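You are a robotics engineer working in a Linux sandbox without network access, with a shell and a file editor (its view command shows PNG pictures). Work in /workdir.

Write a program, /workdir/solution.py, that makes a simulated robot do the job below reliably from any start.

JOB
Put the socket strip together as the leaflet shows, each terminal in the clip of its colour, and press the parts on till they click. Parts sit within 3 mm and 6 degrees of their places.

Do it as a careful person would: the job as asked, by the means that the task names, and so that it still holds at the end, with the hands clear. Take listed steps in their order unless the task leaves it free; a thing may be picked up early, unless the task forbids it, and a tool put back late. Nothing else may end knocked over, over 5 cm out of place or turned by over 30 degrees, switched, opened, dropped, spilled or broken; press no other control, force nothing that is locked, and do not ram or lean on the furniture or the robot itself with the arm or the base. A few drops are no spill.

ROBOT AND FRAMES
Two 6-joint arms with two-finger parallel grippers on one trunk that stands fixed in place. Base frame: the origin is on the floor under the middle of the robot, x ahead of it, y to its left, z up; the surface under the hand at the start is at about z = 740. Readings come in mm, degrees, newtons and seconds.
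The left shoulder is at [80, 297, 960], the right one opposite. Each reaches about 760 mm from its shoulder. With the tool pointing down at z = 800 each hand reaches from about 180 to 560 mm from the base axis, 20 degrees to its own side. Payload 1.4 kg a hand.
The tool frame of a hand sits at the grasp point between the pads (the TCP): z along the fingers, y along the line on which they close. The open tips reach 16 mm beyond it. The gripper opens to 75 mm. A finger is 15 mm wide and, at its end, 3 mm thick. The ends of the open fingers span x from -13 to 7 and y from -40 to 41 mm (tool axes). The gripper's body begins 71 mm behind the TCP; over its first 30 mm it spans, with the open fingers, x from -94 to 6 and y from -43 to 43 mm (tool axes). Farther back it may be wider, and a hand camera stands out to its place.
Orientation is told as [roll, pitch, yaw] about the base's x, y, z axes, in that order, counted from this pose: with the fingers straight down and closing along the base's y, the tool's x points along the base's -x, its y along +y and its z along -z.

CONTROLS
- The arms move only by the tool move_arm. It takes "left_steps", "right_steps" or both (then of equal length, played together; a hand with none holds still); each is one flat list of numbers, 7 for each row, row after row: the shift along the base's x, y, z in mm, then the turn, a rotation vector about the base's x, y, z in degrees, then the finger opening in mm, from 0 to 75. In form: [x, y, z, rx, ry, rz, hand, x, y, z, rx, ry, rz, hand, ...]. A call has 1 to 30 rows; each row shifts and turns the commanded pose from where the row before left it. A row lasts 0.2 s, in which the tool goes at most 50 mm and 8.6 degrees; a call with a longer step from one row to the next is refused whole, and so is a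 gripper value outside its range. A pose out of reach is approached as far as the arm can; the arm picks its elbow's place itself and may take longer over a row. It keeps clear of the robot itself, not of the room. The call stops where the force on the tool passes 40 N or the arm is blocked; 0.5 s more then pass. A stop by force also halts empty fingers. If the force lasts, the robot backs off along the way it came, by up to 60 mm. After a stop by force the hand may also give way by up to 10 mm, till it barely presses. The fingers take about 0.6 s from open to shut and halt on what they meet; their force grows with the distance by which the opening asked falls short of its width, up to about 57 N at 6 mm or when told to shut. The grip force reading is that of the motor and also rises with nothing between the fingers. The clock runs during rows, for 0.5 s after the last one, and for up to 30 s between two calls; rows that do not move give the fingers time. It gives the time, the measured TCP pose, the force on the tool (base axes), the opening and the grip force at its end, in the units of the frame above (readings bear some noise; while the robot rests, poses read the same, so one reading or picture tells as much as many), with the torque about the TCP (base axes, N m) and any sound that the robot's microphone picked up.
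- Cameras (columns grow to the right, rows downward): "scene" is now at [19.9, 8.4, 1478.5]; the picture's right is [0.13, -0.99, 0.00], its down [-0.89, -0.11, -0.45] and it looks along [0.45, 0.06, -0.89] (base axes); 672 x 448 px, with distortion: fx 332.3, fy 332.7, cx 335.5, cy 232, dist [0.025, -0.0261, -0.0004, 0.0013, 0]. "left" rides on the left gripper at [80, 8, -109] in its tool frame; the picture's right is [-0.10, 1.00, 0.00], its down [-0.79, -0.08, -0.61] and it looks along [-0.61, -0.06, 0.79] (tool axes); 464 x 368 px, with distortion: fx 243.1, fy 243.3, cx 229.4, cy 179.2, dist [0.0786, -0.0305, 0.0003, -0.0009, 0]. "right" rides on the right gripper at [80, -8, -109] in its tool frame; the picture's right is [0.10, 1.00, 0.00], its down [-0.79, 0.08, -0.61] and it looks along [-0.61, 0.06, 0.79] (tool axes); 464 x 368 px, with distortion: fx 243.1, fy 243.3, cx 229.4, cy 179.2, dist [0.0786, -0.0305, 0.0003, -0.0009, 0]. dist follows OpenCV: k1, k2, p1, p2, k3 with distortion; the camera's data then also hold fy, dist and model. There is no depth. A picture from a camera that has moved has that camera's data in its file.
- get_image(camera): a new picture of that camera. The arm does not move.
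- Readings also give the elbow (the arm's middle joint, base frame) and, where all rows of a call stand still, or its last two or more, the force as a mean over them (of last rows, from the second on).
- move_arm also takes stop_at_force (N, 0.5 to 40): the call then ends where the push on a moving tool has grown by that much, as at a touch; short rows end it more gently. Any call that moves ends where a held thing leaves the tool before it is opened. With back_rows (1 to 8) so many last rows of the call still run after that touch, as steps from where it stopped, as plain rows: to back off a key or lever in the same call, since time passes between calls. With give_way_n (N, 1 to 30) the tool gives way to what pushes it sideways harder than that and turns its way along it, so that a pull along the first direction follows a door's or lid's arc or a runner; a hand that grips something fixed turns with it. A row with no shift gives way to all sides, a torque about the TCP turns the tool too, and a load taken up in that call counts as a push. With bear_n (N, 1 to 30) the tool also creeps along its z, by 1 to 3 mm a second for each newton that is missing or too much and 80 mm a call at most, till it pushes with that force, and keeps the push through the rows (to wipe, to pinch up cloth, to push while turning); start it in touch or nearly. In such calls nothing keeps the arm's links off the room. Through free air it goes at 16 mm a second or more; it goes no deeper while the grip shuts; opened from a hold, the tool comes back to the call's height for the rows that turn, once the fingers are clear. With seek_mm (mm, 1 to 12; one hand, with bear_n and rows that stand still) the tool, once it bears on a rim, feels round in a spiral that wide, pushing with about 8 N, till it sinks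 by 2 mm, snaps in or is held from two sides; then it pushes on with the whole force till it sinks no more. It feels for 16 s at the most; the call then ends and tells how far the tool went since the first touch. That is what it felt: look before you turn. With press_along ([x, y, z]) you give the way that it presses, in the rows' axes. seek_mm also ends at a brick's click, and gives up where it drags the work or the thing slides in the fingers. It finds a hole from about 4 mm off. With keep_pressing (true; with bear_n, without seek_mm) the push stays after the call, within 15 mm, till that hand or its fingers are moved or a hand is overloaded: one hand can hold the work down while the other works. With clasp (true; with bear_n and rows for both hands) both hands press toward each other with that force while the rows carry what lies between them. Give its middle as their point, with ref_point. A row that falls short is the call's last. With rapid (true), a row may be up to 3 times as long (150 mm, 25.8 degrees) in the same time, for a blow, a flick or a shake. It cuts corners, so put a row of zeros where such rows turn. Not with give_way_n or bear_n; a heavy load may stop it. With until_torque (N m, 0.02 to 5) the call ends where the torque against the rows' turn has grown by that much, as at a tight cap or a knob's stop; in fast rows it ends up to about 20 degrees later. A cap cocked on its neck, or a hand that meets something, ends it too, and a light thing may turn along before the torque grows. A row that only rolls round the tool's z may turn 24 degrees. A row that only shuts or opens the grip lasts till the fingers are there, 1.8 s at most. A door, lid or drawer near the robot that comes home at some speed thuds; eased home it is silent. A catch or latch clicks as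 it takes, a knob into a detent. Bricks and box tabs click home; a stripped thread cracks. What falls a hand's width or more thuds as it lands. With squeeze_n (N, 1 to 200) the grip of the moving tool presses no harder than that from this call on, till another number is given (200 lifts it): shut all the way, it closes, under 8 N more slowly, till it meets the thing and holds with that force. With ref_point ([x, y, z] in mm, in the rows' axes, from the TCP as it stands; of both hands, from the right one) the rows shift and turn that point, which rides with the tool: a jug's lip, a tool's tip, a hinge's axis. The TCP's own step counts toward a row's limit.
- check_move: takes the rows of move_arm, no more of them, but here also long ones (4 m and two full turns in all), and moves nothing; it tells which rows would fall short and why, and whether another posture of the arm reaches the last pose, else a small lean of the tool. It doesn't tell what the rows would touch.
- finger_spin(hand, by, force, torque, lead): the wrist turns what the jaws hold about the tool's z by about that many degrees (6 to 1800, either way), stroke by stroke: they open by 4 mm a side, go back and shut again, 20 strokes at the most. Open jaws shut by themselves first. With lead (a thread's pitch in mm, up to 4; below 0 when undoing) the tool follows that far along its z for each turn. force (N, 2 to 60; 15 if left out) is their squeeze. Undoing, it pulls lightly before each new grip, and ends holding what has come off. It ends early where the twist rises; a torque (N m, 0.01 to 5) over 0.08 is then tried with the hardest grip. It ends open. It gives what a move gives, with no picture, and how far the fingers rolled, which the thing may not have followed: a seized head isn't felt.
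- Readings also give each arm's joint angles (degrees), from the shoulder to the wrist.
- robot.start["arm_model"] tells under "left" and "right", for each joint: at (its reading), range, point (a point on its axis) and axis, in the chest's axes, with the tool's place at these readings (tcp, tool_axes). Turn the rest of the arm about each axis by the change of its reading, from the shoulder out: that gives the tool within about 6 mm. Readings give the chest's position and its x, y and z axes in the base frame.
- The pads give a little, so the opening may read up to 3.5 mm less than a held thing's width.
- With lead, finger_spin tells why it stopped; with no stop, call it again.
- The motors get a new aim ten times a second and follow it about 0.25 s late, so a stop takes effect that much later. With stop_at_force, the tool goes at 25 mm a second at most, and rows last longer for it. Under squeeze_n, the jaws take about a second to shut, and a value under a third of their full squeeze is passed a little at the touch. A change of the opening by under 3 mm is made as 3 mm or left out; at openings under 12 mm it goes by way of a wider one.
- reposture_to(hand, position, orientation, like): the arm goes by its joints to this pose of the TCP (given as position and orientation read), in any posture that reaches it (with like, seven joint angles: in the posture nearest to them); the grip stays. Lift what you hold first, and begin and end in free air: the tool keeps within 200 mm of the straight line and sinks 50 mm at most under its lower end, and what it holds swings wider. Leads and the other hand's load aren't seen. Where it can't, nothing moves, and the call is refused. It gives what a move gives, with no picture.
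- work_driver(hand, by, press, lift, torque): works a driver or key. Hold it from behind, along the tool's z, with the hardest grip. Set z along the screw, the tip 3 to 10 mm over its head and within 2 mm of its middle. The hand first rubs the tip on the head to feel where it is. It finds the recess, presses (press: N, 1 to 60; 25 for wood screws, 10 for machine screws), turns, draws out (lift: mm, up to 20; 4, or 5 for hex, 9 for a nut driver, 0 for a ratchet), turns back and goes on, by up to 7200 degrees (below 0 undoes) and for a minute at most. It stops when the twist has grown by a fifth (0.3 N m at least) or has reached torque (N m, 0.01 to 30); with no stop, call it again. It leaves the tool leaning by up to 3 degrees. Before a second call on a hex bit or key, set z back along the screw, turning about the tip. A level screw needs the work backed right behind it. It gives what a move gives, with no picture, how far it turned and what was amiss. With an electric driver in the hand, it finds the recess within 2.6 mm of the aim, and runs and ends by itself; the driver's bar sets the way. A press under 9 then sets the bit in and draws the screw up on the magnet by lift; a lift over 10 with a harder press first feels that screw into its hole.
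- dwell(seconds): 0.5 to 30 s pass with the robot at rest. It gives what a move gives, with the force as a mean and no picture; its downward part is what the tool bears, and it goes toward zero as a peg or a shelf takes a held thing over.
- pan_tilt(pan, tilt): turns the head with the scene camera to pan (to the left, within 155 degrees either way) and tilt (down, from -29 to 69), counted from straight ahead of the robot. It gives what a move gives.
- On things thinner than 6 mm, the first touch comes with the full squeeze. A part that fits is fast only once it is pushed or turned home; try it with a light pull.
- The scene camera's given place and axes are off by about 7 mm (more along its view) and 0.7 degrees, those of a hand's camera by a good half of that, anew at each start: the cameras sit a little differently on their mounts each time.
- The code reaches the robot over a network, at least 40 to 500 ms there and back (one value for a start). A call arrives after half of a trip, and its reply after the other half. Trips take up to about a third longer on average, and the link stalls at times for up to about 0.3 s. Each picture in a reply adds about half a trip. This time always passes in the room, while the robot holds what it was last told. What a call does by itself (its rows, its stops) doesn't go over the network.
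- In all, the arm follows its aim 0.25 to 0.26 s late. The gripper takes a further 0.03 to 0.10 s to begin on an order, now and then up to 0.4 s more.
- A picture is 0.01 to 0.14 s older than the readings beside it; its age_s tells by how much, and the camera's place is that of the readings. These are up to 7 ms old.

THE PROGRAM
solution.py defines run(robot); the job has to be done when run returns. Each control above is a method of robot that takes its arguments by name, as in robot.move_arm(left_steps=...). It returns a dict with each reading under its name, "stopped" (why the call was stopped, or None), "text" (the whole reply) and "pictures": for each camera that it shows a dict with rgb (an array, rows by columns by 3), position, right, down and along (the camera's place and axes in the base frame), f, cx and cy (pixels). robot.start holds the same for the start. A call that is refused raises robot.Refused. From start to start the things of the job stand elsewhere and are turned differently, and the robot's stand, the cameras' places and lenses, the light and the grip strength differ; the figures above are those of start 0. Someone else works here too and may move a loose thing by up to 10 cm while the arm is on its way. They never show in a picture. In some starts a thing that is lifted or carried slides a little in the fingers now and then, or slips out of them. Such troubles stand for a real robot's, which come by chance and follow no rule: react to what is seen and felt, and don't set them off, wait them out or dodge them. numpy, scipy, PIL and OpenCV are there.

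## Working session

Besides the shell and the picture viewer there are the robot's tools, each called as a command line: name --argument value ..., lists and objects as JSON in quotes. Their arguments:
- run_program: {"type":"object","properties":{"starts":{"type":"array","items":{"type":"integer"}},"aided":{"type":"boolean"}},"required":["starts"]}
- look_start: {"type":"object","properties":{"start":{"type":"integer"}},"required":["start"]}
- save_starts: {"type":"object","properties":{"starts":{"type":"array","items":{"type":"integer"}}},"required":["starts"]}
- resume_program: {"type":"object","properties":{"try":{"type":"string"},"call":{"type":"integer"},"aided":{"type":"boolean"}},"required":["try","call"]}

Start 0 reads:
time: 0.0
left_position: [296.7, 263.0, 960.6]
left_orientation: [0.5, -0.1, -0.2]
left_wrist_force: [-0.8, -0.3, -0.1]
left_wrist_torque: [0.02, -0.02, -0.03]
left_gripper_width: 74.9
left_finger_force: 0.0
left_joint angles: [7.9, 2.5, 0.0, 106.4, 71.0, 90.5, 7.7]
left_elbow: [90.9, 296.1, 1224.0]
right_position: [265.8, -54.4, 960.5]
right_orientation: [-0.1, -0.1, 1.0]
right_wrist_force: [-0.1, -0.2, 0.0]
right_wrist_torque: [0.01, 0.02, -0.02]
right_gripper_width: 74.9
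right_finger_force: 0.0
right_joint angles: [44.7, 17.4, 0.0, 88.9, 73.7, 90.2, 43.7]
right_elbow: [130.1, -230.0, 1212.2]
chest position: [-0.1, -0.1, 959.9]
chest axes: [[1.0, 0.0, 0.0], [0.0, 1.0, 0.0], [0.0, 0.0, 1.0]]
head pan, tilt: [7.3, 63.3]
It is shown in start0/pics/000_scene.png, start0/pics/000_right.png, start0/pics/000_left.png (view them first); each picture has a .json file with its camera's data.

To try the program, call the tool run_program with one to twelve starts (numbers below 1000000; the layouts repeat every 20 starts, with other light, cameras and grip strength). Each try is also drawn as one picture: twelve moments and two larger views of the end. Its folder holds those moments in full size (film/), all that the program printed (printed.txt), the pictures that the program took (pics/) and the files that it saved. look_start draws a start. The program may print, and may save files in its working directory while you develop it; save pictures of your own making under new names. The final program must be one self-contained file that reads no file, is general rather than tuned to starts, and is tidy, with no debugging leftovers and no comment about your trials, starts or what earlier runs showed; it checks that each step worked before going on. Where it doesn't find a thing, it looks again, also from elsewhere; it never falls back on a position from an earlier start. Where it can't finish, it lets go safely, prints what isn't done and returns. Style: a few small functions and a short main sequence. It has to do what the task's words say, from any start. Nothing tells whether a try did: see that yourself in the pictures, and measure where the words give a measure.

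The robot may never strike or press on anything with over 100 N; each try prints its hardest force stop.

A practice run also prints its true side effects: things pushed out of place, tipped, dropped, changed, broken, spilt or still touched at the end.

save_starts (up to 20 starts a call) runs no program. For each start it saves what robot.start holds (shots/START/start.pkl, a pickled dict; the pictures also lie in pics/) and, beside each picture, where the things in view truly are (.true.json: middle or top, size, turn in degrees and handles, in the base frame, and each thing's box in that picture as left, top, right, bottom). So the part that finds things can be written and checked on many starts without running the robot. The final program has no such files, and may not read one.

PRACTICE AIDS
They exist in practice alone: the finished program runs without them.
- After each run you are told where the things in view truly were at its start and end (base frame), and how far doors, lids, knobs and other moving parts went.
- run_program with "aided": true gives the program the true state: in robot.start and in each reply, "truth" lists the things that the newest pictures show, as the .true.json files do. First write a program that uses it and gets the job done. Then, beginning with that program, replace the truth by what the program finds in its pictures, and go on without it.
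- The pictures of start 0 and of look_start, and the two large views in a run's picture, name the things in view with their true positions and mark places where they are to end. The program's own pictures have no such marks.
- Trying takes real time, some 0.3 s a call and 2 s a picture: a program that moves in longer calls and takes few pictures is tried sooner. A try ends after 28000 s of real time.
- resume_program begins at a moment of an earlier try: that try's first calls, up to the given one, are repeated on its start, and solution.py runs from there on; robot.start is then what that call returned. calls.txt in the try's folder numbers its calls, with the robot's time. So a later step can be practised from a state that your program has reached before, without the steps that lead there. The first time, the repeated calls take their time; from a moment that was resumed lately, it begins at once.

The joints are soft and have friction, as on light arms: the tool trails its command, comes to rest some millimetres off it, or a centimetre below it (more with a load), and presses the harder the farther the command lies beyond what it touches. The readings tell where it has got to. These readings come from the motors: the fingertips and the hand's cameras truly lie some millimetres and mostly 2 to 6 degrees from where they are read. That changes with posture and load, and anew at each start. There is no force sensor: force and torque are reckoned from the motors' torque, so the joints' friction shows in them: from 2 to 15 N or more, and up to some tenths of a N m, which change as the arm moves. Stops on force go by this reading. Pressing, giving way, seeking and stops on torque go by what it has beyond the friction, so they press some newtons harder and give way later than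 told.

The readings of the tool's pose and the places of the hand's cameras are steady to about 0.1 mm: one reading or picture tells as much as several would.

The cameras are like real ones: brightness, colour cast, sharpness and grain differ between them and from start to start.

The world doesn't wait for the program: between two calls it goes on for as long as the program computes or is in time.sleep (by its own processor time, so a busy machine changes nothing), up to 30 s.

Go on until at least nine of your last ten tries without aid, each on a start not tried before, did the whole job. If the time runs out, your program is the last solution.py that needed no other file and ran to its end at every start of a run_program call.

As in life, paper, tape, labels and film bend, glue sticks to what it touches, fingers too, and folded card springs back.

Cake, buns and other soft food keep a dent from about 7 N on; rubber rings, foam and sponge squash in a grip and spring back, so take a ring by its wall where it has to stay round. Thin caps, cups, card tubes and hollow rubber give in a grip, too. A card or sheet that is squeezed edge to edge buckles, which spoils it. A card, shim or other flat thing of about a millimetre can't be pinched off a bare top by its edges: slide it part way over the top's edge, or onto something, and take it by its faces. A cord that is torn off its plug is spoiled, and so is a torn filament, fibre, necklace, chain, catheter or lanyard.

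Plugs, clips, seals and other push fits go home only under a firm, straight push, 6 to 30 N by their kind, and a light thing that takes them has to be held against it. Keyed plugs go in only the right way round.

```bash
cd /workdir; ls -laR . | head -50; cat start0/pics/*.json; nproc; free -g; python3 -c "import cv2, scipy, numpy; print(cv2.__version__, scipy.__version__, numpy.__version__)"
```

```text
.:
total 16
drwxr-xr-x  4 agent agent 4096 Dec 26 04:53 .
drwxr-xr-x 22 root  root  4096 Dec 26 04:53 ..
drwxr-xr-x  2 agent agent 4096 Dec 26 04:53 pics
drwxr-xr-x  3 agent agent 4096 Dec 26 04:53 start0

./pics:
total 8
drwxr-xr-x 2 agent agent 4096 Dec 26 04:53 .
drwxr-xr-x 4 agent agent 4096 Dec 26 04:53 ..

./start0:
total 12
drwxr-xr-x 3 agent agent 4096 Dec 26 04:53 .
drwxr-xr-x 4 agent agent 4096 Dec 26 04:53 ..
drwxr-xr-x 2 agent agent 4096 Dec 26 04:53 pics

./start0/pics:
total 868
drwxr-xr-x 2 agent agent   4096 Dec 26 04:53 .
drwxr-xr-x 3 agent agent   4096 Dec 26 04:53 ..
-rw-r--r-- 1 agent agent    274 Jan  1  1970 000_left.json
-rw-r--r-- 1 agent agent 230460 Jan  1  1970 000_left.png
-rw-r--r-- 1 agent agent    272 Jan  1  1970 000_right.json
-rw-r--r-- 1 agent agent 220521 Jan  1  1970 000_right.png
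-rw-r--r-- 1 agent agent    271 Jan  1  1970 000_scene.json
-rw-r--r-- 1 agent agent 409825 Jan  1  1970 000_scene.png
{"position": [217.0, 270.4, 1069.9], "right": [0.1009, 0.9949, 0.0075], "down": [0.7858, -0.0842, 0.6127], "along": [0.6101, -0.056, -0.7903], "f": 243.1, "cx": 229.4, "cy": 179.2, "fy": 243.3, "dist": [0.0786, -0.0305, 0.0003, -0.0009, 0], "model": "radial", "age_s": 0.02}{"position": [186.7, -63.7, 1070.1], "right": [-0.1148, 0.9934, -0.0044], "down": [0.784, 0.0933, 0.6137], "along": [0.61, 0.067, -0.7895], "f": 243.1, "cx": 229.4, "cy": 179.2, "fy": 243.3, "dist": [0.0786, -0.0305, 0.0003, -0.0009, 0], "model": "radial", "age_s": 0.048}{"position": [19.9, 8.4, 1478.5], "right": [0.1273, -0.9919, 0.0], "down": [-0.8863, -0.1137, -0.4489], "along": [0.4452, 0.0571, -0.8936], "f": 332.3, "cx": 335.5, "cy": 232.0, "fy": 332.7, "dist": [0.025, -0.0261, -0.0004, 0.0013, 0], "model": "radial", "age_s": 0.041}2
               total        used        free      shared  buff/cache   available
Mem:               3           0           3           0           0           3
Swap:              0           0           0
4.12.0 1.16.1 2.3.5
```

View /workdir/start0/pics/000_scene.png

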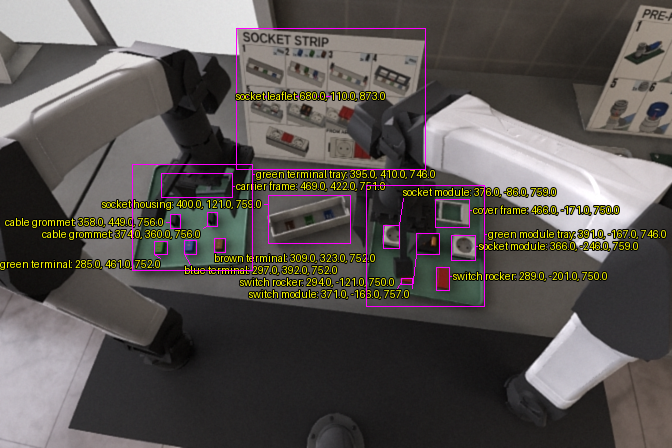

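View /workdir/start0/pics/000_right.png

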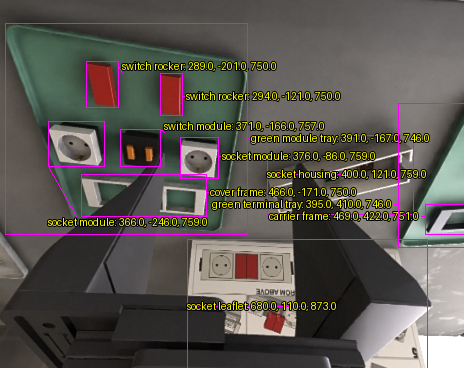

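View /workdir/start0/pics/000_left.png

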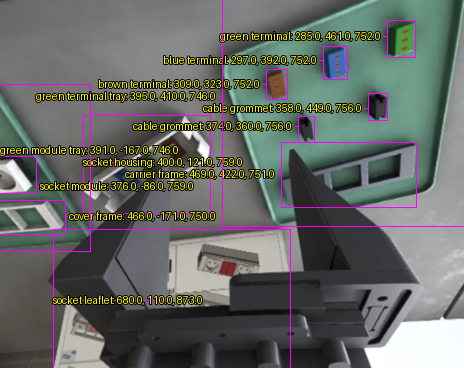

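save_starts --starts '[0,1,2,3,4,5,6,7,8,9,10,11,12,13,14,15,16,17,18,19]'

```text
shots/0: start.pkl, pics/000_scene.true.json, pics/000_right.true.json, pics/000_left.true.json
shots/1: start.pkl, pics/000_scene.true.json, pics/000_right.true.json, pics/000_left.true.json
shots/2: start.pkl, pics/000_scene.true.json, pics/000_right.true.json, pics/000_left.true.json
shots/3: start.pkl, pics/000_scene.true.json, pics/000_right.true.json, pics/000_left.true.json
shots/4: start.pkl, pics/000_scene.true.json, pics/000_right.true.json, pics/000_left.true.json
shots/5: start.pkl, pics/000_scene.true.json, pics/000_right.true.json, pics/000_left.true.json
shots/6: start.pkl, pics/000_scene.true.json, pics/000_right.true.json, pics/000_left.true.json
shots/7: start.pkl, pics/000_scene.true.json, pics/000_right.true.json, pics/000_left.true.json
shots/8: start.pkl, pics/000_scene.true.json, pics/000_right.true.json, pics/000_left.true.json
shots/9: start.pkl, pics/000_scene.true.json, pics/000_right.true.json, pics/000_left.true.json
shots/10: start.pkl, pics/000_scene.true.json, pics/000_right.true.json, pics/000_left.true.json
shots/11: start.pkl, pics/000_scene.true.json, pics/000_right.true.json, pics/000_left.true.json
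shots/12: start.pkl, pics/000_scene.true.json, pics/000_right.true.json, pics/000_left.true.json
shots/13: start.pkl, pics/000_scene.true.json, pics/000_right.true.json, pics/000_left.true.json
shots/14: start.pkl, pics/000_scene.true.json, pics/000_right.true.json, pics/000_left.true.json
shots/15: start.pkl, pics/000_scene.true.json, pics/000_right.true.json, pics/000_left.true.json
shots/16: start.pkl, pics/000_scene.true.json, pics/000_right.true.json, pics/000_left.true.json
shots/17: start.pkl, pics/000_scene.true.json, pics/000_right.true.json, pics/000_left.true.json
shots/18: start.pkl, pics/000_scene.true.json, pics/000_right.true.json, pics/000_left.true.json
shots/19: start.pkl, pics/000_scene.true.json, pics/000_right.true.json, pics/000_left.true.json
```

```bash
cd /workdir; ls -la shots/0 shots/0/pics; cat shots/0/pics/000_scene.true.json; echo; python3 -c "
import pickle
s=pickle.load(open('shots/0/start.pkl','rb'))
for k,v in s.items():
    if k=='pictures':
        for c,p in v.items(): print(c,{a:(b if a!='rgb' else b.shape) for a,b in p.items()})
    else: print(k,':',v)
"
```

```text
shots/0:
total 1900
drwxr-xr-x  3 agent agent    4096 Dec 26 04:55 .
drwxr-xr-x 22 agent agent    4096 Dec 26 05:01 ..
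drwxr-xr-x  2 agent agent    4096 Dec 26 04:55 pics
-rw-r--r--  1 agent agent 1932745 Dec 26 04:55 start.pkl

shots/0/pics:
total 832
drwxr-xr-x 2 agent agent   4096 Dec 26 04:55 .
drwxr-xr-x 3 agent agent   4096 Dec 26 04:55 ..
-rw-r--r-- 1 agent agent    274 Jan  1  1970 000_left.json
-rw-r--r-- 1 agent agent 214319 Jan  1  1970 000_left.png
-rw-r--r-- 1 agent agent   2678 Jan  1  1970 000_left.true.json
-rw-r--r-- 1 agent agent    272 Jan  1  1970 000_right.json
-rw-r--r-- 1 agent agent 207611 Jan  1  1970 000_right.png
-rw-r--r-- 1 agent agent   2655 Jan  1  1970 000_right.true.json
-rw-r--r-- 1 agent agent    271 Jan  1  1970 000_scene.json
-rw-r--r-- 1 agent agent 393162 Jan  1  1970 000_scene.png
-rw-r--r-- 1 agent agent   2807 Jan  1  1970 000_scene.true.json
{"time_s": 0.0, "things": [{"name": "socket housing", "centre": [400.0, 121.0, 759.0], "size": [190.0, 59.0, 38.0], "yaw": -65.0, "tilt": 0, "foot_top_z": [740.0, 778.0], "box": [268, 195, 350, 243]}, {"name": "cable grommet", "centre": [358.0, 449.0, 756.0], "size": [12.0, 26.0, 24.0], "yaw": -80.0, "tilt": 0, "foot_top_z": [744.0, 768.0], "box": [170, 214, 180, 228]}, {"name": "cable grommet", "centre": [374.0, 360.0, 756.0], "size": [12.0, 26.0, 24.0], "yaw": -80.0, "tilt": 0, "foot_top_z": [744.0, 768.0], "box": [207, 212, 217, 226]}, {"name": "brown terminal", "centre": [309.0, 323.0, 752.0], "size": [18.0, 28.0, 17.0], "yaw": -80.0, "tilt": 0, "foot_top_z": [744.0, 761.0], "box": [214, 238, 225, 252]}, {"name": "green terminal", "centre": [285.0, 461.0, 752.0], "size": [18.0, 28.0, 17.0], "yaw": -80.0, "tilt": 0, "foot_top_z": [744.0, 761.0], "box": [154, 241, 167, 254]}, {"name": "blue terminal", "centre": [297.0, 392.0, 752.0], "size": [18.0, 28.0, 17.0], "yaw": -80.0, "tilt": 0, "foot_top_z": [744.0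, 761.0], "box": [184, 240, 196, 254]}, {"name": "carrier frame", "centre": [469.0, 422.0, 751.0], "size": [190.0, 59.0, 14.0], "yaw": -80.0, "tilt": 0, "foot_top_z": [744.0, 758.0], "box": [161, 173, 232, 197]}, {"name": "socket module", "centre": [376.0, -86.0, 759.0], "size": [48.0, 48.0, 30.0], "yaw": -93.0, "tilt": 0, "foot_top_z": [744.0, 774.0], "box": [383, 225, 399, 248]}, {"name": "socket module", "centre": [366.0, -246.0, 759.0], "size": [48.0, 48.0, 30.0], "yaw": -93.0, "tilt": 0, "foot_top_z": [744.0, 774.0], "box": [451, 235, 475, 260]}, {"name": "switch module", "centre": [371.0, -166.0, 757.0], "size": [48.0, 48.0, 27.0], "yaw": -93.0, "tilt": 0, "foot_top_z": [744.0, 771.0], "box": [416, 233, 439, 254]}, {"name": "switch rocker", "centre": [294.0, -121.0, 750.0], "size": [23.0, 47.0, 12.0], "yaw": -93.0, "tilt": 0, "foot_top_z": [744.0, 756.0], "box": [401, 278, 412, 284]}, {"name": "switch rocker", "centre": [289.0, -201.0, 750.0], "size": [23.0, 47.0, 12.0], "yaw": -93.0, "tilt": 0, "foot_top_z": [744.0, 756.0], "box": [436, 267, 449, 290]}, {"name": "cover frame", "centre": [466.0, -171.0, 750.0], "size": [190.0, 59.0, 12.0], "yaw": -93.0, "tilt": 0, "foot_top_z": [744.0, 756.0], "box": [435, 199, 469, 227]}, {"name": "green module tray", "centre": [391.0, -167.0, 746.0], "size": [260.0, 300.0, 13.0], "yaw": -93.0, "tilt": 0, "foot_top_z": [740.0, 753.0], "box": [366, 185, 484, 306]}, {"name": "green terminal tray", "centre": [395.0, 410.0, 746.0], "size": [260.0, 300.0, 13.0], "yaw": -80.0, "tilt": 0, "foot_top_z": [740.0, 753.0], "box": [132, 164, 252, 270]}, {"name": "socket leaflet", "centre": [680.0, 110.0, 873.0], "size": [420.0, 193.0, 265.0], "yaw": -90.0, "tilt": 0, "foot_top_z": [740.0, 1005.0], "box": [236, 28, 425, 169]}]}
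stopped : None
text : time: 0.0
left_position: [296.7, 263.0, 960.6]
left_orientation: [0.5, -0.1, -0.2]
left_wrist_force: [-0.8, -0.3, -0.1]
left_wrist_torque: [0.02, -0.02, -0.03]
left_gripper_width: 74.9
left_finger_force: 0.0
left_joint angles: [7.9, 2.5, 0.0, 106.4, 71.0, 90.5, 7.7]
left_elbow: [90.9, 296.1, 1224.0]
right_position: [265.8, -54.4, 960.5]
right_orientation: [-0.1, -0.1, 1.0]
right_wrist_force: [-0.1, -0.2, 0.0]
right_wrist_torque: [0.01, 0.02, -0.02]
right_gripper_width: 74.9
right_finger_force: 0.0
right_joint angles: [44.7, 17.4, 0.0, 88.9, 73.7, 90.2, 43.7]
right_elbow: [130.1, -230.0, 1212.2]
chest position: [-0.1, -0.1, 959.9]
chest axes: [[1.0, 0.0, 0.0], [0.0, 1.0, 0.0], [0.0, 0.0, 1.0]]
head pan, tilt: [7.3, 63.3]
time : 0.0
left_position : [296.7, 263.0, 960.6]
left_orientation : [0.5, -0.1, -0.2]
left_wrist_force : [-0.8, -0.3, -0.1]
left_wrist_torque : [0.02, -0.02, -0.03]
left_gripper_width : 74.9
left_finger_force : 0.0
left_joint angles : [7.9, 2.5, 0.0, 106.4, 71.0, 90.5, 7.7]
left_elbow : [90.9, 296.1, 1224.0]
right_position : [265.8, -54.4, 960.5]
right_orientation : [-0.1, -0.1, 1.0]
right_wrist_force : [-0.1, -0.2, 0.0]
right_wrist_torque : [0.01, 0.02, -0.02]
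right_gripper_width : 74.9
right_finger_force : 0.0
right_joint angles : [44.7, 17.4, 0.0, 88.9, 73.7, 90.2, 43.7]
right_elbow : [130.1, -230.0, 1212.2]
chest position : [-0.1, -0.1, 959.9]
chest axes : [[1.0, 0.0, 0.0], [0.0, 1.0, 0.0], [0.0, 0.0, 1.0]]
head pan, tilt : [7.3, 63.3]
scene {'position': array([  19.9,    8.4, 1478.5]), 'right': array([ 0.1273, -0.9919,  0.    ]), 'down': array([-0.8863, -0.1137, -0.4489]), 'along': array([ 0.4452,  0.0571, -0.8936]), 'f': 332.3, 'cx': 335.5, 'cy': 232.0, 'fy': 332.7, 'dist': array([ 0.025 , -0.0261, -0.0004,  0.0013,  0.    ]), 'model': 'radial', 'age_s': 0.041, 'rgb': (448, 672, 3)}
right {'position': array([ 186.7,  -63.7, 1070.1]), 'right': array([-0.1148,  0.9934, -0.0044]), 'down': array([0.784 , 0.0933, 0.6137]), 'along': array([ 0.61  ,  0.067 , -0.7895]), 'f': 243.1, 'cx': 229.4, 'cy': 179.2, 'fy': 243.3, 'dist': array([ 0.0786, -0.0305,  0.0003, -0.0009,  0.    ]), 'model': 'radial', 'age_s': 0.048, 'rgb': (368, 464, 3)}
left {'position': array([ 217. ,  270.4, 1069.9]), 'right': array([0.1009, 0.9949, 0.0075]), 'down': array([ 0.7858, -0.0842,  0.6127]), 'along': array([ 0.6101, -0.056 , -0.7903]), 'f': 243.1, 'cx': 229.4, 'cy': 179.2, 'fy': 243.3, 'dist': array([ 0.0786, -0.0305,  0.0003, -0.0009,  0.    ]), 'model': 'radial', 'age_s': 0.02, 'rgb': (368, 464, 3)}
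arm_model : {'left': {'at': [7.89, 2.55, 0.0, 106.42, 71.02, 90.53, 7.65], 'range': [[-148.0, 173.0], [-88.0, 118.0], [0.0, 0.0], [2.0, 175.0], [-88.0, 88.0], [2.0, 178.0], [-118.0, 118.0]], 'point': [[60.0, 300.0, -40.9], [79.8, 297.2, 0.0], [79.8, 297.2, 0.0], [91.4, 295.6, 263.7], [340.2, 261.1, 240.8], [379.4, 255.7, 166.8], [340.3, 261.5, 131.5]], 'axis': [[0.0, 0.0, -1.0], [0.1373, 0.9905, 0.0], [0.0, 0.0, 0.0], [0.1373, 0.9905, 0.0], [0.1373, 0.9905, 0.0], [0.9905, -0.1373, 0.0001], [-0.0014, -0.0092, 1.0]], 'slides': [False, False, False, False, False, False, False], 'tcp': [296.5, 262.9, 0.5], 'tool_axes': [[-1.0, 0.0042, -0.0013], [0.0042, 1.0, 0.0092], [0.0014, 0.0092, -1.0]]}, 'right': {'at': [44.68, 17.37, 0.0, 88.93, 73.7, 90.18, 43.73], 'range': [[-148.0, 173.0], [-88.0, 118.0], [0.0, 0.0], [2.0, 175.0], [-88.0, 88.0], [2.0, 178.0], [-118.0, 118.0]], 'point': [[60.0, -300.0, -40.9], [74.2, -285.9, 0.0], [74.2, -285.9, 0.0], [130.3, -230.5, 252.0], [309.4, -53.3, 240.8], [337.5, -25.5, 166.8], [309.5, -53.4, 131.5]], 'axis': [[0.0, 0.0, 1.0], [-0.7032, 0.711, 0.0], [0.0, 0.0, 0.0], [-0.7032, 0.711, 0.0], [-0.7032, 0.711, 0.0], [-0.711, -0.7032, 0.0001], [0.0022, -0.0023, -1.0]], 'slides': [False, False, False, False, False, False, False], 'tcp': [265.8, -54.4, 0.4], 'tool_axes': [[-0.9999, -0.0166, -0.0022], [-0.0166, 0.9999, -0.0024], [0.0022, -0.0023, -1.0]]}}
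```

```bash
cd /workdir; python3 -c "
import json
for s in range(20):
    T={}
    seen=set()
    L=[]
    for c in ['scene','left','right']:
        for t in json.load(open(f'shots/{s}/pics/000_{c}.true.json'))['things']:
            k=(t['name'],tuple(t['centre']))
            if k not in seen: seen.add(k); L.append(t)
    print('start',s)
    if s<4:
      for t in L: print('   ',t['name'],t['centre'],t['size'],t['yaw'],t['foot_top_z'])
    else:
      print('   ', '; '.join(f\"{t['name']} {[int(x) for x in t['centre']]} {int(t['yaw'])}\" for t in L if 'tray' in t['name'] or 'housing' in t['name'] or 'leaflet' in t['name']), len(L), [t['size'] for t in L if 'housing' in t['name']])
"
python3 -c "
from PIL import Image
W=Image.new('RGB',(672*3,448*3))
for i in range(9):
    W.paste(Image.open(f'shots/{i}/pics/000_scene.png'),((i%3)*672,(i//3)*448))
W.save('pics/m0.png')
"
```

```text
start 0
    socket housing [400.0, 121.0, 759.0] [190.0, 59.0, 38.0] -65.0 [740.0, 778.0]
    cable grommet [358.0, 449.0, 756.0] [12.0, 26.0, 24.0] -80.0 [744.0, 768.0]
    cable grommet [374.0, 360.0, 756.0] [12.0, 26.0, 24.0] -80.0 [744.0, 768.0]
    brown terminal [309.0, 323.0, 752.0] [18.0, 28.0, 17.0] -80.0 [744.0, 761.0]
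    green terminal [285.0, 461.0, 752.0] [18.0, 28.0, 17.0] -80.0 [744.0, 761.0]
    blue terminal [297.0, 392.0, 752.0] [18.0, 28.0, 17.0] -80.0 [744.0, 761.0]
    carrier frame [469.0, 422.0, 751.0] [190.0, 59.0, 14.0] -80.0 [744.0, 758.0]
    socket module [376.0, -86.0, 759.0] [48.0, 48.0, 30.0] -93.0 [744.0, 774.0]
    socket module [366.0, -246.0, 759.0] [48.0, 48.0, 30.0] -93.0 [744.0, 774.0]
    switch module [371.0, -166.0, 757.0] [48.0, 48.0, 27.0] -93.0 [744.0, 771.0]
    switch rocker [294.0, -121.0, 750.0] [23.0, 47.0, 12.0] -93.0 [744.0, 756.0]
    switch rocker [289.0, -201.0, 750.0] [23.0, 47.0, 12.0] -93.0 [744.0, 756.0]
    cover frame [466.0, -171.0, 750.0] [190.0, 59.0, 12.0] -93.0 [744.0, 756.0]
    green module tray [391.0, -167.0, 746.0] [260.0, 300.0, 13.0] -93.0 [740.0, 753.0]
    green terminal tray [395.0, 410.0, 746.0] [260.0, 300.0, 13.0] -80.0 [740.0, 753.0]
    socket leaflet [680.0, 110.0, 873.0] [420.0, 193.0, 265.0] -90.0 [740.0, 1005.0]
start 1
    socket housing [427.0, 192.0, 759.0] [190.0, 59.0, 38.0] -81.0 [740.0, 778.0]
    cable grommet [402.0, 503.0, 756.0] [12.0, 26.0, 24.0] -81.0 [744.0, 768.0]
    cable grommet [416.0, 414.0, 756.0] [12.0, 26.0, 24.0] -81.0 [744.0, 768.0]
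    brown terminal [351.0, 378.0, 752.0] [18.0, 28.0, 17.0] -81.0 [744.0, 761.0]
    green terminal [329.0, 516.0, 752.0] [18.0, 28.0, 17.0] -81.0 [744.0, 761.0]
    blue terminal [340.0, 447.0, 752.0] [18.0, 28.0, 17.0] -81.0 [744.0, 761.0]
    carrier frame [513.0, 475.0, 751.0] [190.0, 59.0, 14.0] -81.0 [744.0, 758.0]
    socket module [414.0, -25.0, 759.0] [48.0, 48.0, 30.0] -84.0 [744.0, 774.0]
    socket module [432.0, -184.0, 759.0] [48.0, 48.0, 30.0] -84.0 [744.0, 774.0]
    switch module [423.0, -105.0, 757.0] [48.0, 48.0, 27.0] -84.0 [744.0, 771.0]
    switch rocker [339.0, -74.0, 750.0] [23.0, 47.0, 12.0] -84.0 [744.0, 756.0]
    switch rocker [348.0, -153.0, 750.0] [23.0, 47.0, 12.0] -84.0 [744.0, 756.0]
    cover frame [517.0, -94.0, 750.0] [190.0, 59.0, 12.0] -84.0 [744.0, 756.0]
    green module tray [443.0, -102.0, 746.0] [260.0, 300.0, 13.0] -84.0 [740.0, 753.0]
    green terminal tray [439.0, 463.0, 746.0] [260.0, 300.0, 13.0] -81.0 [740.0, 753.0]
start 2
    socket housing [464.0, 19.0, 759.0] [190.0, 59.0, 38.0] -86.0 [740.0, 778.0]
    cable grommet [459.0, 340.0, 756.0] [12.0, 26.0, 24.0] -101.0 [744.0, 768.0]
    cable grommet [442.0, 251.0, 756.0] [12.0, 26.0, 24.0] -101.0 [744.0, 768.0]
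    brown terminal [368.0, 241.0, 752.0] [18.0, 28.0, 17.0] -101.0 [744.0, 761.0]
    green terminal [396.0, 378.0, 752.0] [18.0, 28.0, 17.0] -101.0 [744.0, 761.0]
    blue terminal [382.0, 309.0, 752.0] [18.0, 28.0, 17.0] -101.0 [744.0, 761.0]
    carrier frame [556.0, 286.0, 751.0] [190.0, 59.0, 14.0] 58.0 [744.0, 758.0]
    socket module [474.0, -188.0, 759.0] [48.0, 48.0, 30.0] -93.0 [744.0, 774.0]
    socket module [466.0, -348.0, 759.0] [48.0, 48.0, 30.0] -93.0 [744.0, 774.0]
    switch module [470.0, -268.0, 757.0] [48.0, 48.0, 27.0] -93.0 [744.0, 771.0]
    switch rocker [392.0, -224.0, 750.0] [23.0, 47.0, 12.0] -93.0 [744.0, 756.0]
    switch rocker [388.0, -304.0, 750.0] [23.0, 47.0, 12.0] -93.0 [744.0, 756.0]
    cover frame [549.0, -263.0, 750.0] [190.0, 59.0, 12.0] 92.0 [744.0, 756.0]
    green module tray [490.0, -269.0, 746.0] [260.0, 300.0, 13.0] -93.0 [740.0, 753.0]
    green terminal tray [480.0, 290.0, 746.0] [260.0, 300.0, 13.0] -101.0 [740.0, 753.0]
start 3
    socket housing [503.0, 50.0, 759.0] [190.0, 59.0, 38.0] -59.0 [740.0, 778.0]
    cable grommet [478.0, 371.0, 756.0] [12.0, 26.0, 24.0] -88.0 [744.0, 768.0]
    cable grommet [482.0, 281.0, 756.0] [12.0, 26.0, 24.0] -88.0 [744.0, 768.0]
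    brown terminal [413.0, 253.0, 752.0] [18.0, 28.0, 17.0] -88.0 [744.0, 761.0]
    green terminal [407.0, 393.0, 752.0] [18.0, 28.0, 17.0] -88.0 [744.0, 761.0]
    blue terminal [410.0, 323.0, 752.0] [18.0, 28.0, 17.0] -88.0 [744.0, 761.0]
    carrier frame [585.0, 331.0, 751.0] [190.0, 59.0, 14.0] -88.0 [744.0, 758.0]
    socket module [478.0, -164.0, 759.0] [48.0, 48.0, 30.0] -99.0 [744.0, 774.0]
    socket module [453.0, -322.0, 759.0] [48.0, 48.0, 30.0] -99.0 [744.0, 774.0]
    switch module [465.0, -243.0, 757.0] [48.0, 48.0, 27.0] -99.0 [744.0, 771.0]
    switch rocker [393.0, -191.0, 750.0] [23.0, 47.0, 12.0] -99.0 [744.0, 756.0]
    switch rocker [380.0, -270.0, 750.0] [23.0, 47.0, 12.0] -99.0 [744.0, 756.0]
    cover frame [559.0, -258.0, 750.0] [190.0, 59.0, 12.0] -99.0 [744.0, 756.0]
    green module tray [485.0, -247.0, 746.0] [260.0, 300.0, 13.0] -99.0 [740.0, 753.0]
    green terminal tray [510.0, 327.0, 746.0] [260.0, 300.0, 13.0] -88.0 [740.0, 753.0]
start 4
    socket housing [459, 174, 759] -64; green terminal tray [475, 469, 746] -84; green module tray [475, -132, 746] -90 16 [[190.0, 59.0, 38.0]]
start 5
    socket housing [431, -7, 759] -76; green module tray [432, -288, 746] -76; green terminal tray [448, 331, 746] -89; socket leaflet [724, 83, 873] -90 16 [[190.0, 59.0, 38.0]]
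start 6
    socket housing [475, -51, 759] -76; green module tray [490, -325, 746] -84; green terminal tray [503, 244, 746] -94 15 [[190.0, 59.0, 38.0]]
start 7
    socket housing [437, 85, 759] -95; green terminal tray [405, 367, 746] -85; green module tray [399, -211, 746] -83; socket leaflet [680, 60, 873] -90 16 [[190.0, 59.0, 38.0]]
start 8
    socket housing [462, 78, 759] -112; green module tray [475, -198, 746] -88; green terminal tray [478, 387, 746] -91; socket leaflet [778, 113, 873] -89 16 [[190.0, 59.0, 38.0]]
start 9
    socket housing [441, 126, 759] -91; green terminal tray [356, 385, 746] -88; green module tray [381, -148, 746] -92; socket leaflet [674, 104, 873] -83 16 [[190.0, 59.0, 38.0]]
start 10
    socket housing [432, 169, 759] -79; green module tray [400, -145, 746] -93; green terminal tray [411, 438, 746] -88; socket leaflet [680, 160, 873] -90 16 [[190.0, 59.0, 38.0]]
start 11
    socket housing [528, 155, 759] -99; green terminal tray [538, 438, 746] -76 15 [[190.0, 59.0, 38.0]]
start 12
    socket housing [471, 168, 759] -122; green terminal tray [479, 459, 746] -99; green module tray [481, -110, 746] -100 16 [[190.0, 59.0, 38.0]]
start 13
    socket housing [366, 173, 759] -127; green module tray [413, -148, 746] -89; green terminal tray [409, 472, 746] -89; socket leaflet [680, 160, 873] -90 16 [[190.0, 59.0, 38.0]]
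start 14
    socket housing [360, 55, 759] -93; green terminal tray [412, 333, 746] -89; green module tray [379, -195, 746] -92; socket leaflet [680, 60, 873] -90 16 [[190.0, 59.0, 38.0]]
start 15
    socket housing [472, 41, 759] -61; green terminal tray [479, 345, 746] -88; green module tray [482, -227, 746] -87 16 [[190.0, 59.0, 38.0]]
start 16
    socket housing [372, 61, 759] -96; green terminal tray [376, 321, 746] -85; green module tray [404, -212, 746] -93; socket leaflet [680, 46, 873] -90 16 [[190.0, 59.0, 38.0]]
start 17
    socket housing [412, 53, 759] -74; green terminal tray [424, 342, 746] -100; green module tray [449, -215, 746] -95; socket leaflet [730, 163, 873] -92 16 [[190.0, 59.0, 38.0]]
start 18
    socket housing [493, 108, 759] -98; green terminal tray [500, 427, 746] -89; green module tray [476, -153, 746] -89 16 [[190.0, 59.0, 38.0]]
start 19
    socket housing [436, 167, 759] -114; green module tray [427, -140, 746] -96; green terminal tray [423, 475, 746] -93 15 [[190.0, 59.0, 38.0]]
```

View /workdir/pics/m0.png

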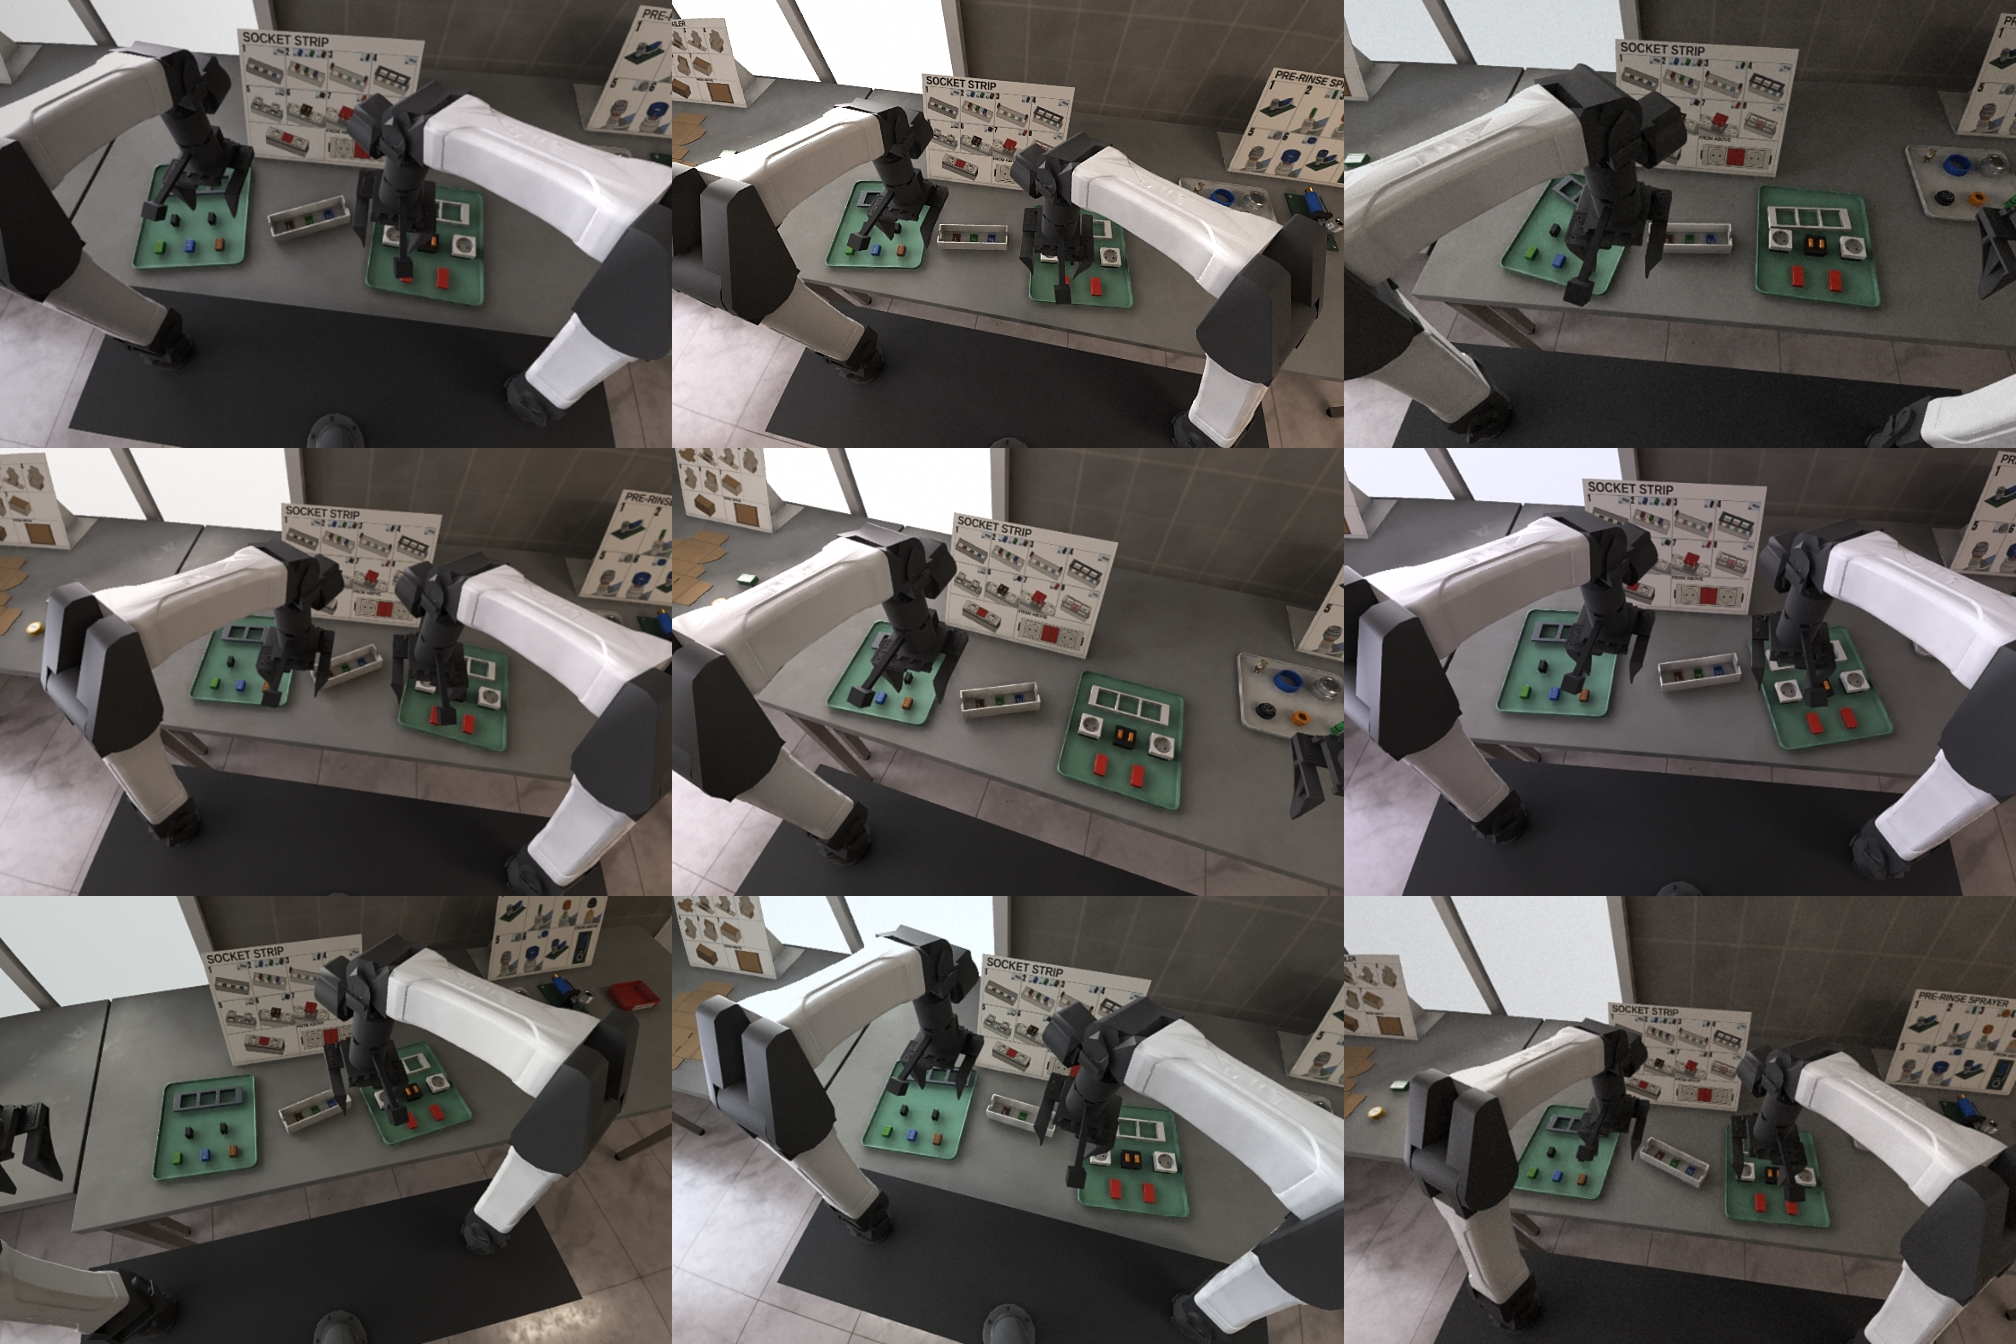

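```bash
mkdir -p /workdir/dev; cd /workdir; cat > dev/base.py <<'EOF'
import numpy as np, cv2, pickle, time
from scipy.spatial.transform import Rotation as Rot
R0 = np.diag([-1.0, 1.0, -1.0])
def ori(rpy): return Rot.from_euler('xyz', rpy, degrees=True)
class Rig:
    def __init__(s, robot):
        s.r = robot; s.last = robot.start
        s.cmd = {h: (np.array(robot.start[h+'_position'], float), ori(robot.start[h+'_orientation'])) for h in ('left','right')}
        s.open = {'left':75.,'right':75.}
        s.log=[]
    def pos(s,h): return np.array(s.last[h+'_position'],float)
    def rot(s,h): return ori(s.last[h+'_orientation'])
    def go(s,h,p,rpy=None,g=None,step=40,hold=0,**kw):
        p0,r0=s.cmd[h]; p=np.array(p,float); r=r0 if rpy is None else (rpy if isinstance(rpy,Rot) else ori(rpy))
        if g is not None: s.open[h]=g
        rv=(r*r0.inv()).as_rotvec(degrees=True); d=p-p0
        n=int(max(1,np.ceil(np.linalg.norm(d)/step),np.ceil(np.linalg.norm(rv)/8)))
        rows=[list(d/n)+list(rv/n)+[s.open[h]]]*n+[[0]*6+[s.open[h]]]*hold
        t=time.time()
        s.last=s.r.move_arm(**{h+'_steps':[float(x) for r_ in rows for x in r_]},**kw)
        s.cmd[h]=(p,r)
        print('go',h,p.round(1),r.as_euler('xyz',degrees=True).round(1),'->',s.last[h+'_position'],s.last[h+'_orientation'],'F',s.last[h+'_wrist_force'],'w',s.last[h+'_gripper_width'],s.last['stopped'],list(s.last.get('pictures',{}).keys()),'t',s.last['time'])
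        return s.last
    def pic(s,c,name=None):
        o=s.r.get_image(camera=c)
        p=o['pictures'][c]
        s.log.append((name,c,{k:v for k,v in o.items() if k!='pictures'},p,{k:v for k,v in s.last.items() if k!='pictures'}))
        return p
    def save(s): pickle.dump(s.log,open('log.pkl','wb'))
EOF
cat dev/base.py > solution.py; cat >> solution.py <<'EOF'
def run(robot):
    R=Rig(robot)
    o=R.go('right',[280,-380,960],[0,0,0],hold=2)
    print(o['text']); print(o.keys())
    R.go('left',[280,480,960],[0,0,0],hold=2)
    R.pic('scene')
    print(R.log[-1][2])
    for y in (250,160,70,-20):
        for z,x in ((1000,600),(900,570)):
            R.go('left',[x,y,z+50],[0,-65,0],hold=2)
            R.pic('left')
    R.save()
EOF
```

```text
(no output)
```

run_program --starts '[0]' --aided true

```text
start 0: the program ran to its end; ended at 21 s after 19 calls; force stops 0; side effects: none; picture: runs/002_start0/film.png
truly, at the start (base frame, mm): socket housing middle [400.0, 121.0, 759.0], turned -65.0 degrees; cable grommet middle [358.0, 449.0, 756.0], turned -80.0 degrees; cable grommet middle [374.0, 360.0, 756.0], turned -80.0 degrees; brown terminal middle [309.0, 323.0, 752.0], turned -80.0 degrees; green terminal middle [285.0, 461.0, 752.0], turned -80.0 degrees; blue terminal middle [297.0, 392.0, 752.0], turned -80.0 degrees; carrier frame middle [469.0, 422.0, 751.0], turned -80.0 degrees; socket module middle [376.0, -86.0, 759.0], turned -93.0 degrees; socket module middle [366.0, -246.0, 759.0], turned -93.0 degrees; switch module middle [371.0, -166.0, 757.0], turned -93.0 degrees; switch rocker middle [294.0, -121.0, 750.0], turned -93.0 degrees; switch rocker middle [289.0, -201.0, 750.0], turned -93.0 degrees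; cover frame middle [466.0, -171.0, 750.0], turned -93.0 degrees; green module tray middle [391.0, -167.0, 746.0], turned -93.0 degrees; green terminal tray middle [395.0, 410.0, 746.0], turned -80.0 degrees; socket leaflet middle [680.0, 110.0, 873.0], turned -90.0 degrees
truly, at the end (base frame, mm): socket housing middle [400.0, 121.0, 759.0], turned -65.0 degrees; brown terminal middle [309.0, 323.0, 752.0], turned -80.0 degrees; green terminal middle [285.0, 461.0, 752.0], turned -80.0 degrees; carrier frame middle [469.0, 422.0, 751.0], turned -80.0 degrees; socket module middle [376.0, -86.0, 759.0], turned -93.0 degrees; socket module middle [366.0, -246.0, 759.0], turned -93.0 degrees; switch module middle [371.0, -166.0, 757.0], turned -93.0 degrees; switch rocker middle [294.0, -121.0, 750.0], turned -93.0 degrees; switch rocker middle [289.0, -201.0, 750.0], turned -93.0 degrees; cover frame middle [466.0, -171.0, 750.0], turned -93.0 degrees; socket leaflet middle [680.0, 110.0, 873.0], turned -90.0 degrees; green module tray middle [391.0, -167.0, 746.0], turned -93.0 degrees; spray rose middle [540.0, -505.0, 754.0], turned -90.0 degrees; new cartridge middle [535.0, -660.0, 764.0], turned -90.0 degrees; white parts tray middle [600.0, -580.0, 746.0], turned -90.0 degrees
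[744.0, 761.0]}, {'name': 'carrier frame', 'centre': [469.0, 422.0, 751.0], 'size': [190.0, 59.0, 14.0], 'yaw': -80.0, 'tilt': 0, 'foot_top_z': [744.0, 758.0]}, {'name': 'socket module', 'centre': [376.0, -86.0, 759.0], 'size': [48.0, 48.0, 30.0], 'yaw': -93.0, 'tilt': 0, 'foot_top_z': [744.0, 774.0]}, {'name': 'socket module', 'centre': [366.0, -246.0, 759.0], 'size': [48.0, 48.0, 30.0], 'yaw': -93.0, 'tilt': 0, 'foot_top_z': [744.0, 774.0]}, {'name': 'switch module', 'centre': [371.0, -166.0, 757.0], 'size': [48.0, 48.0, 27.0], 'yaw': -93.0, 'tilt': 0, 'foot_top_z': [744.0, 771.0]}, {'name': 'switch rocker', 'centre': [294.0, -121.0, 750.0], 'size': [23.0, 47.0, 12.0], 'yaw': -93.0, 'tilt': 0, 'foot_top_z': [744.0, 756.0]}, {'name': 'switch rocker', 'centre': [289.0, -201.0, 750.0], 'size': [23.0, 47.0, 12.0], 'yaw': -93.0, 'tilt': 0, 'foot_top_z': [744.0, 756.0]}, {'name': 'cover frame', 'centre': [466.0, -171.0, 750.0], 'size': [190.0, 59.0, 12.0], 'yaw': -93.0, 'tilt': 0, 'foot_top_z': [744.0, 756.0]}, {'name': 'green terminal tray', 'centre': [395.0, 410.0, 746.0], 'size': [260.0, 300.0, 13.0], 'yaw': -80.0, 'tilt': 0, 'foot_top_z': [740.0, 753.0]}, {'name': 'green module tray', 'centre': [391.0, -167.0, 746.0], 'size': [260.0, 300.0, 13.0], 'yaw': -93.0, 'tilt': 0, 'foot_top_z': [740.0, 753.0]}, {'name': 'spray rose', 'centre': [540.0, -505.0, 754.0], 'size': [41.0, 41.0, 20.0], 'yaw': -90.0, 'tilt': 0, 'foot_top_z': [744.0, 764.0]}]}
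go left [ 600.  250. 1050.] [  0. -65.   0.] -> [594.0, 251.1, 1044.2] [0.7, -63.8, -1.4] F [-5.6, 0.7, -1.1] w 74.9 None [] t 8.4
go left [570. 250. 950.] [  0. -65.   0.] -> [570.3, 250.9, 957.7] [0.4, -65.2, -0.8] F [-0.6, 0.3, 1.8] w 74.9 None [] t 10.1
go left [ 600.  160. 1050.] [  0. -65.   0.] -> [598.0, 158.9, 1057.8] [-0.4, -66.0, -0.5] F [-3.4, 2.6, -0.7] w 74.9 None [] t 12.0
go left [570. 160. 950.] [  0. -65.   0.] -> [571.3, 160.6, 959.6] [0.3, -65.1, -0.7] F [0.7, 0.5, 1.3] w 74.9 None [] t 13.7
go left [ 600.   70. 1050.] [  0. -65.   0.] -> [595.2, 69.1, 1056.6] [-0.7, -65.7, -0.2] F [-5.2, 3.2, -2.4] w 74.9 None [] t 15.6
go left [570.  70. 950.] [  0. -65.   0.] -> [570.6, 70.6, 950.0] [1.1, -64.3, -1.5] F [3.9, -1.5, 1.6] w 74.9 None [] t 17.2
go left [ 600.  -20. 1050.] [  0. -65.   0.] -> [598.3, -19.7, 1058.5] [-1.3, -65.6, 0.4] F [-7.0, 5.9, -2.9] w 74.9 None [] t 19.2
go left [570. -20. 950.] [  0. -65.   0.] -> [571.1, -19.9, 935.9] [3.0, -63.2, -3.3] F [6.1, -3.8, 1.0] w 74.9 None [] t 20.9
```

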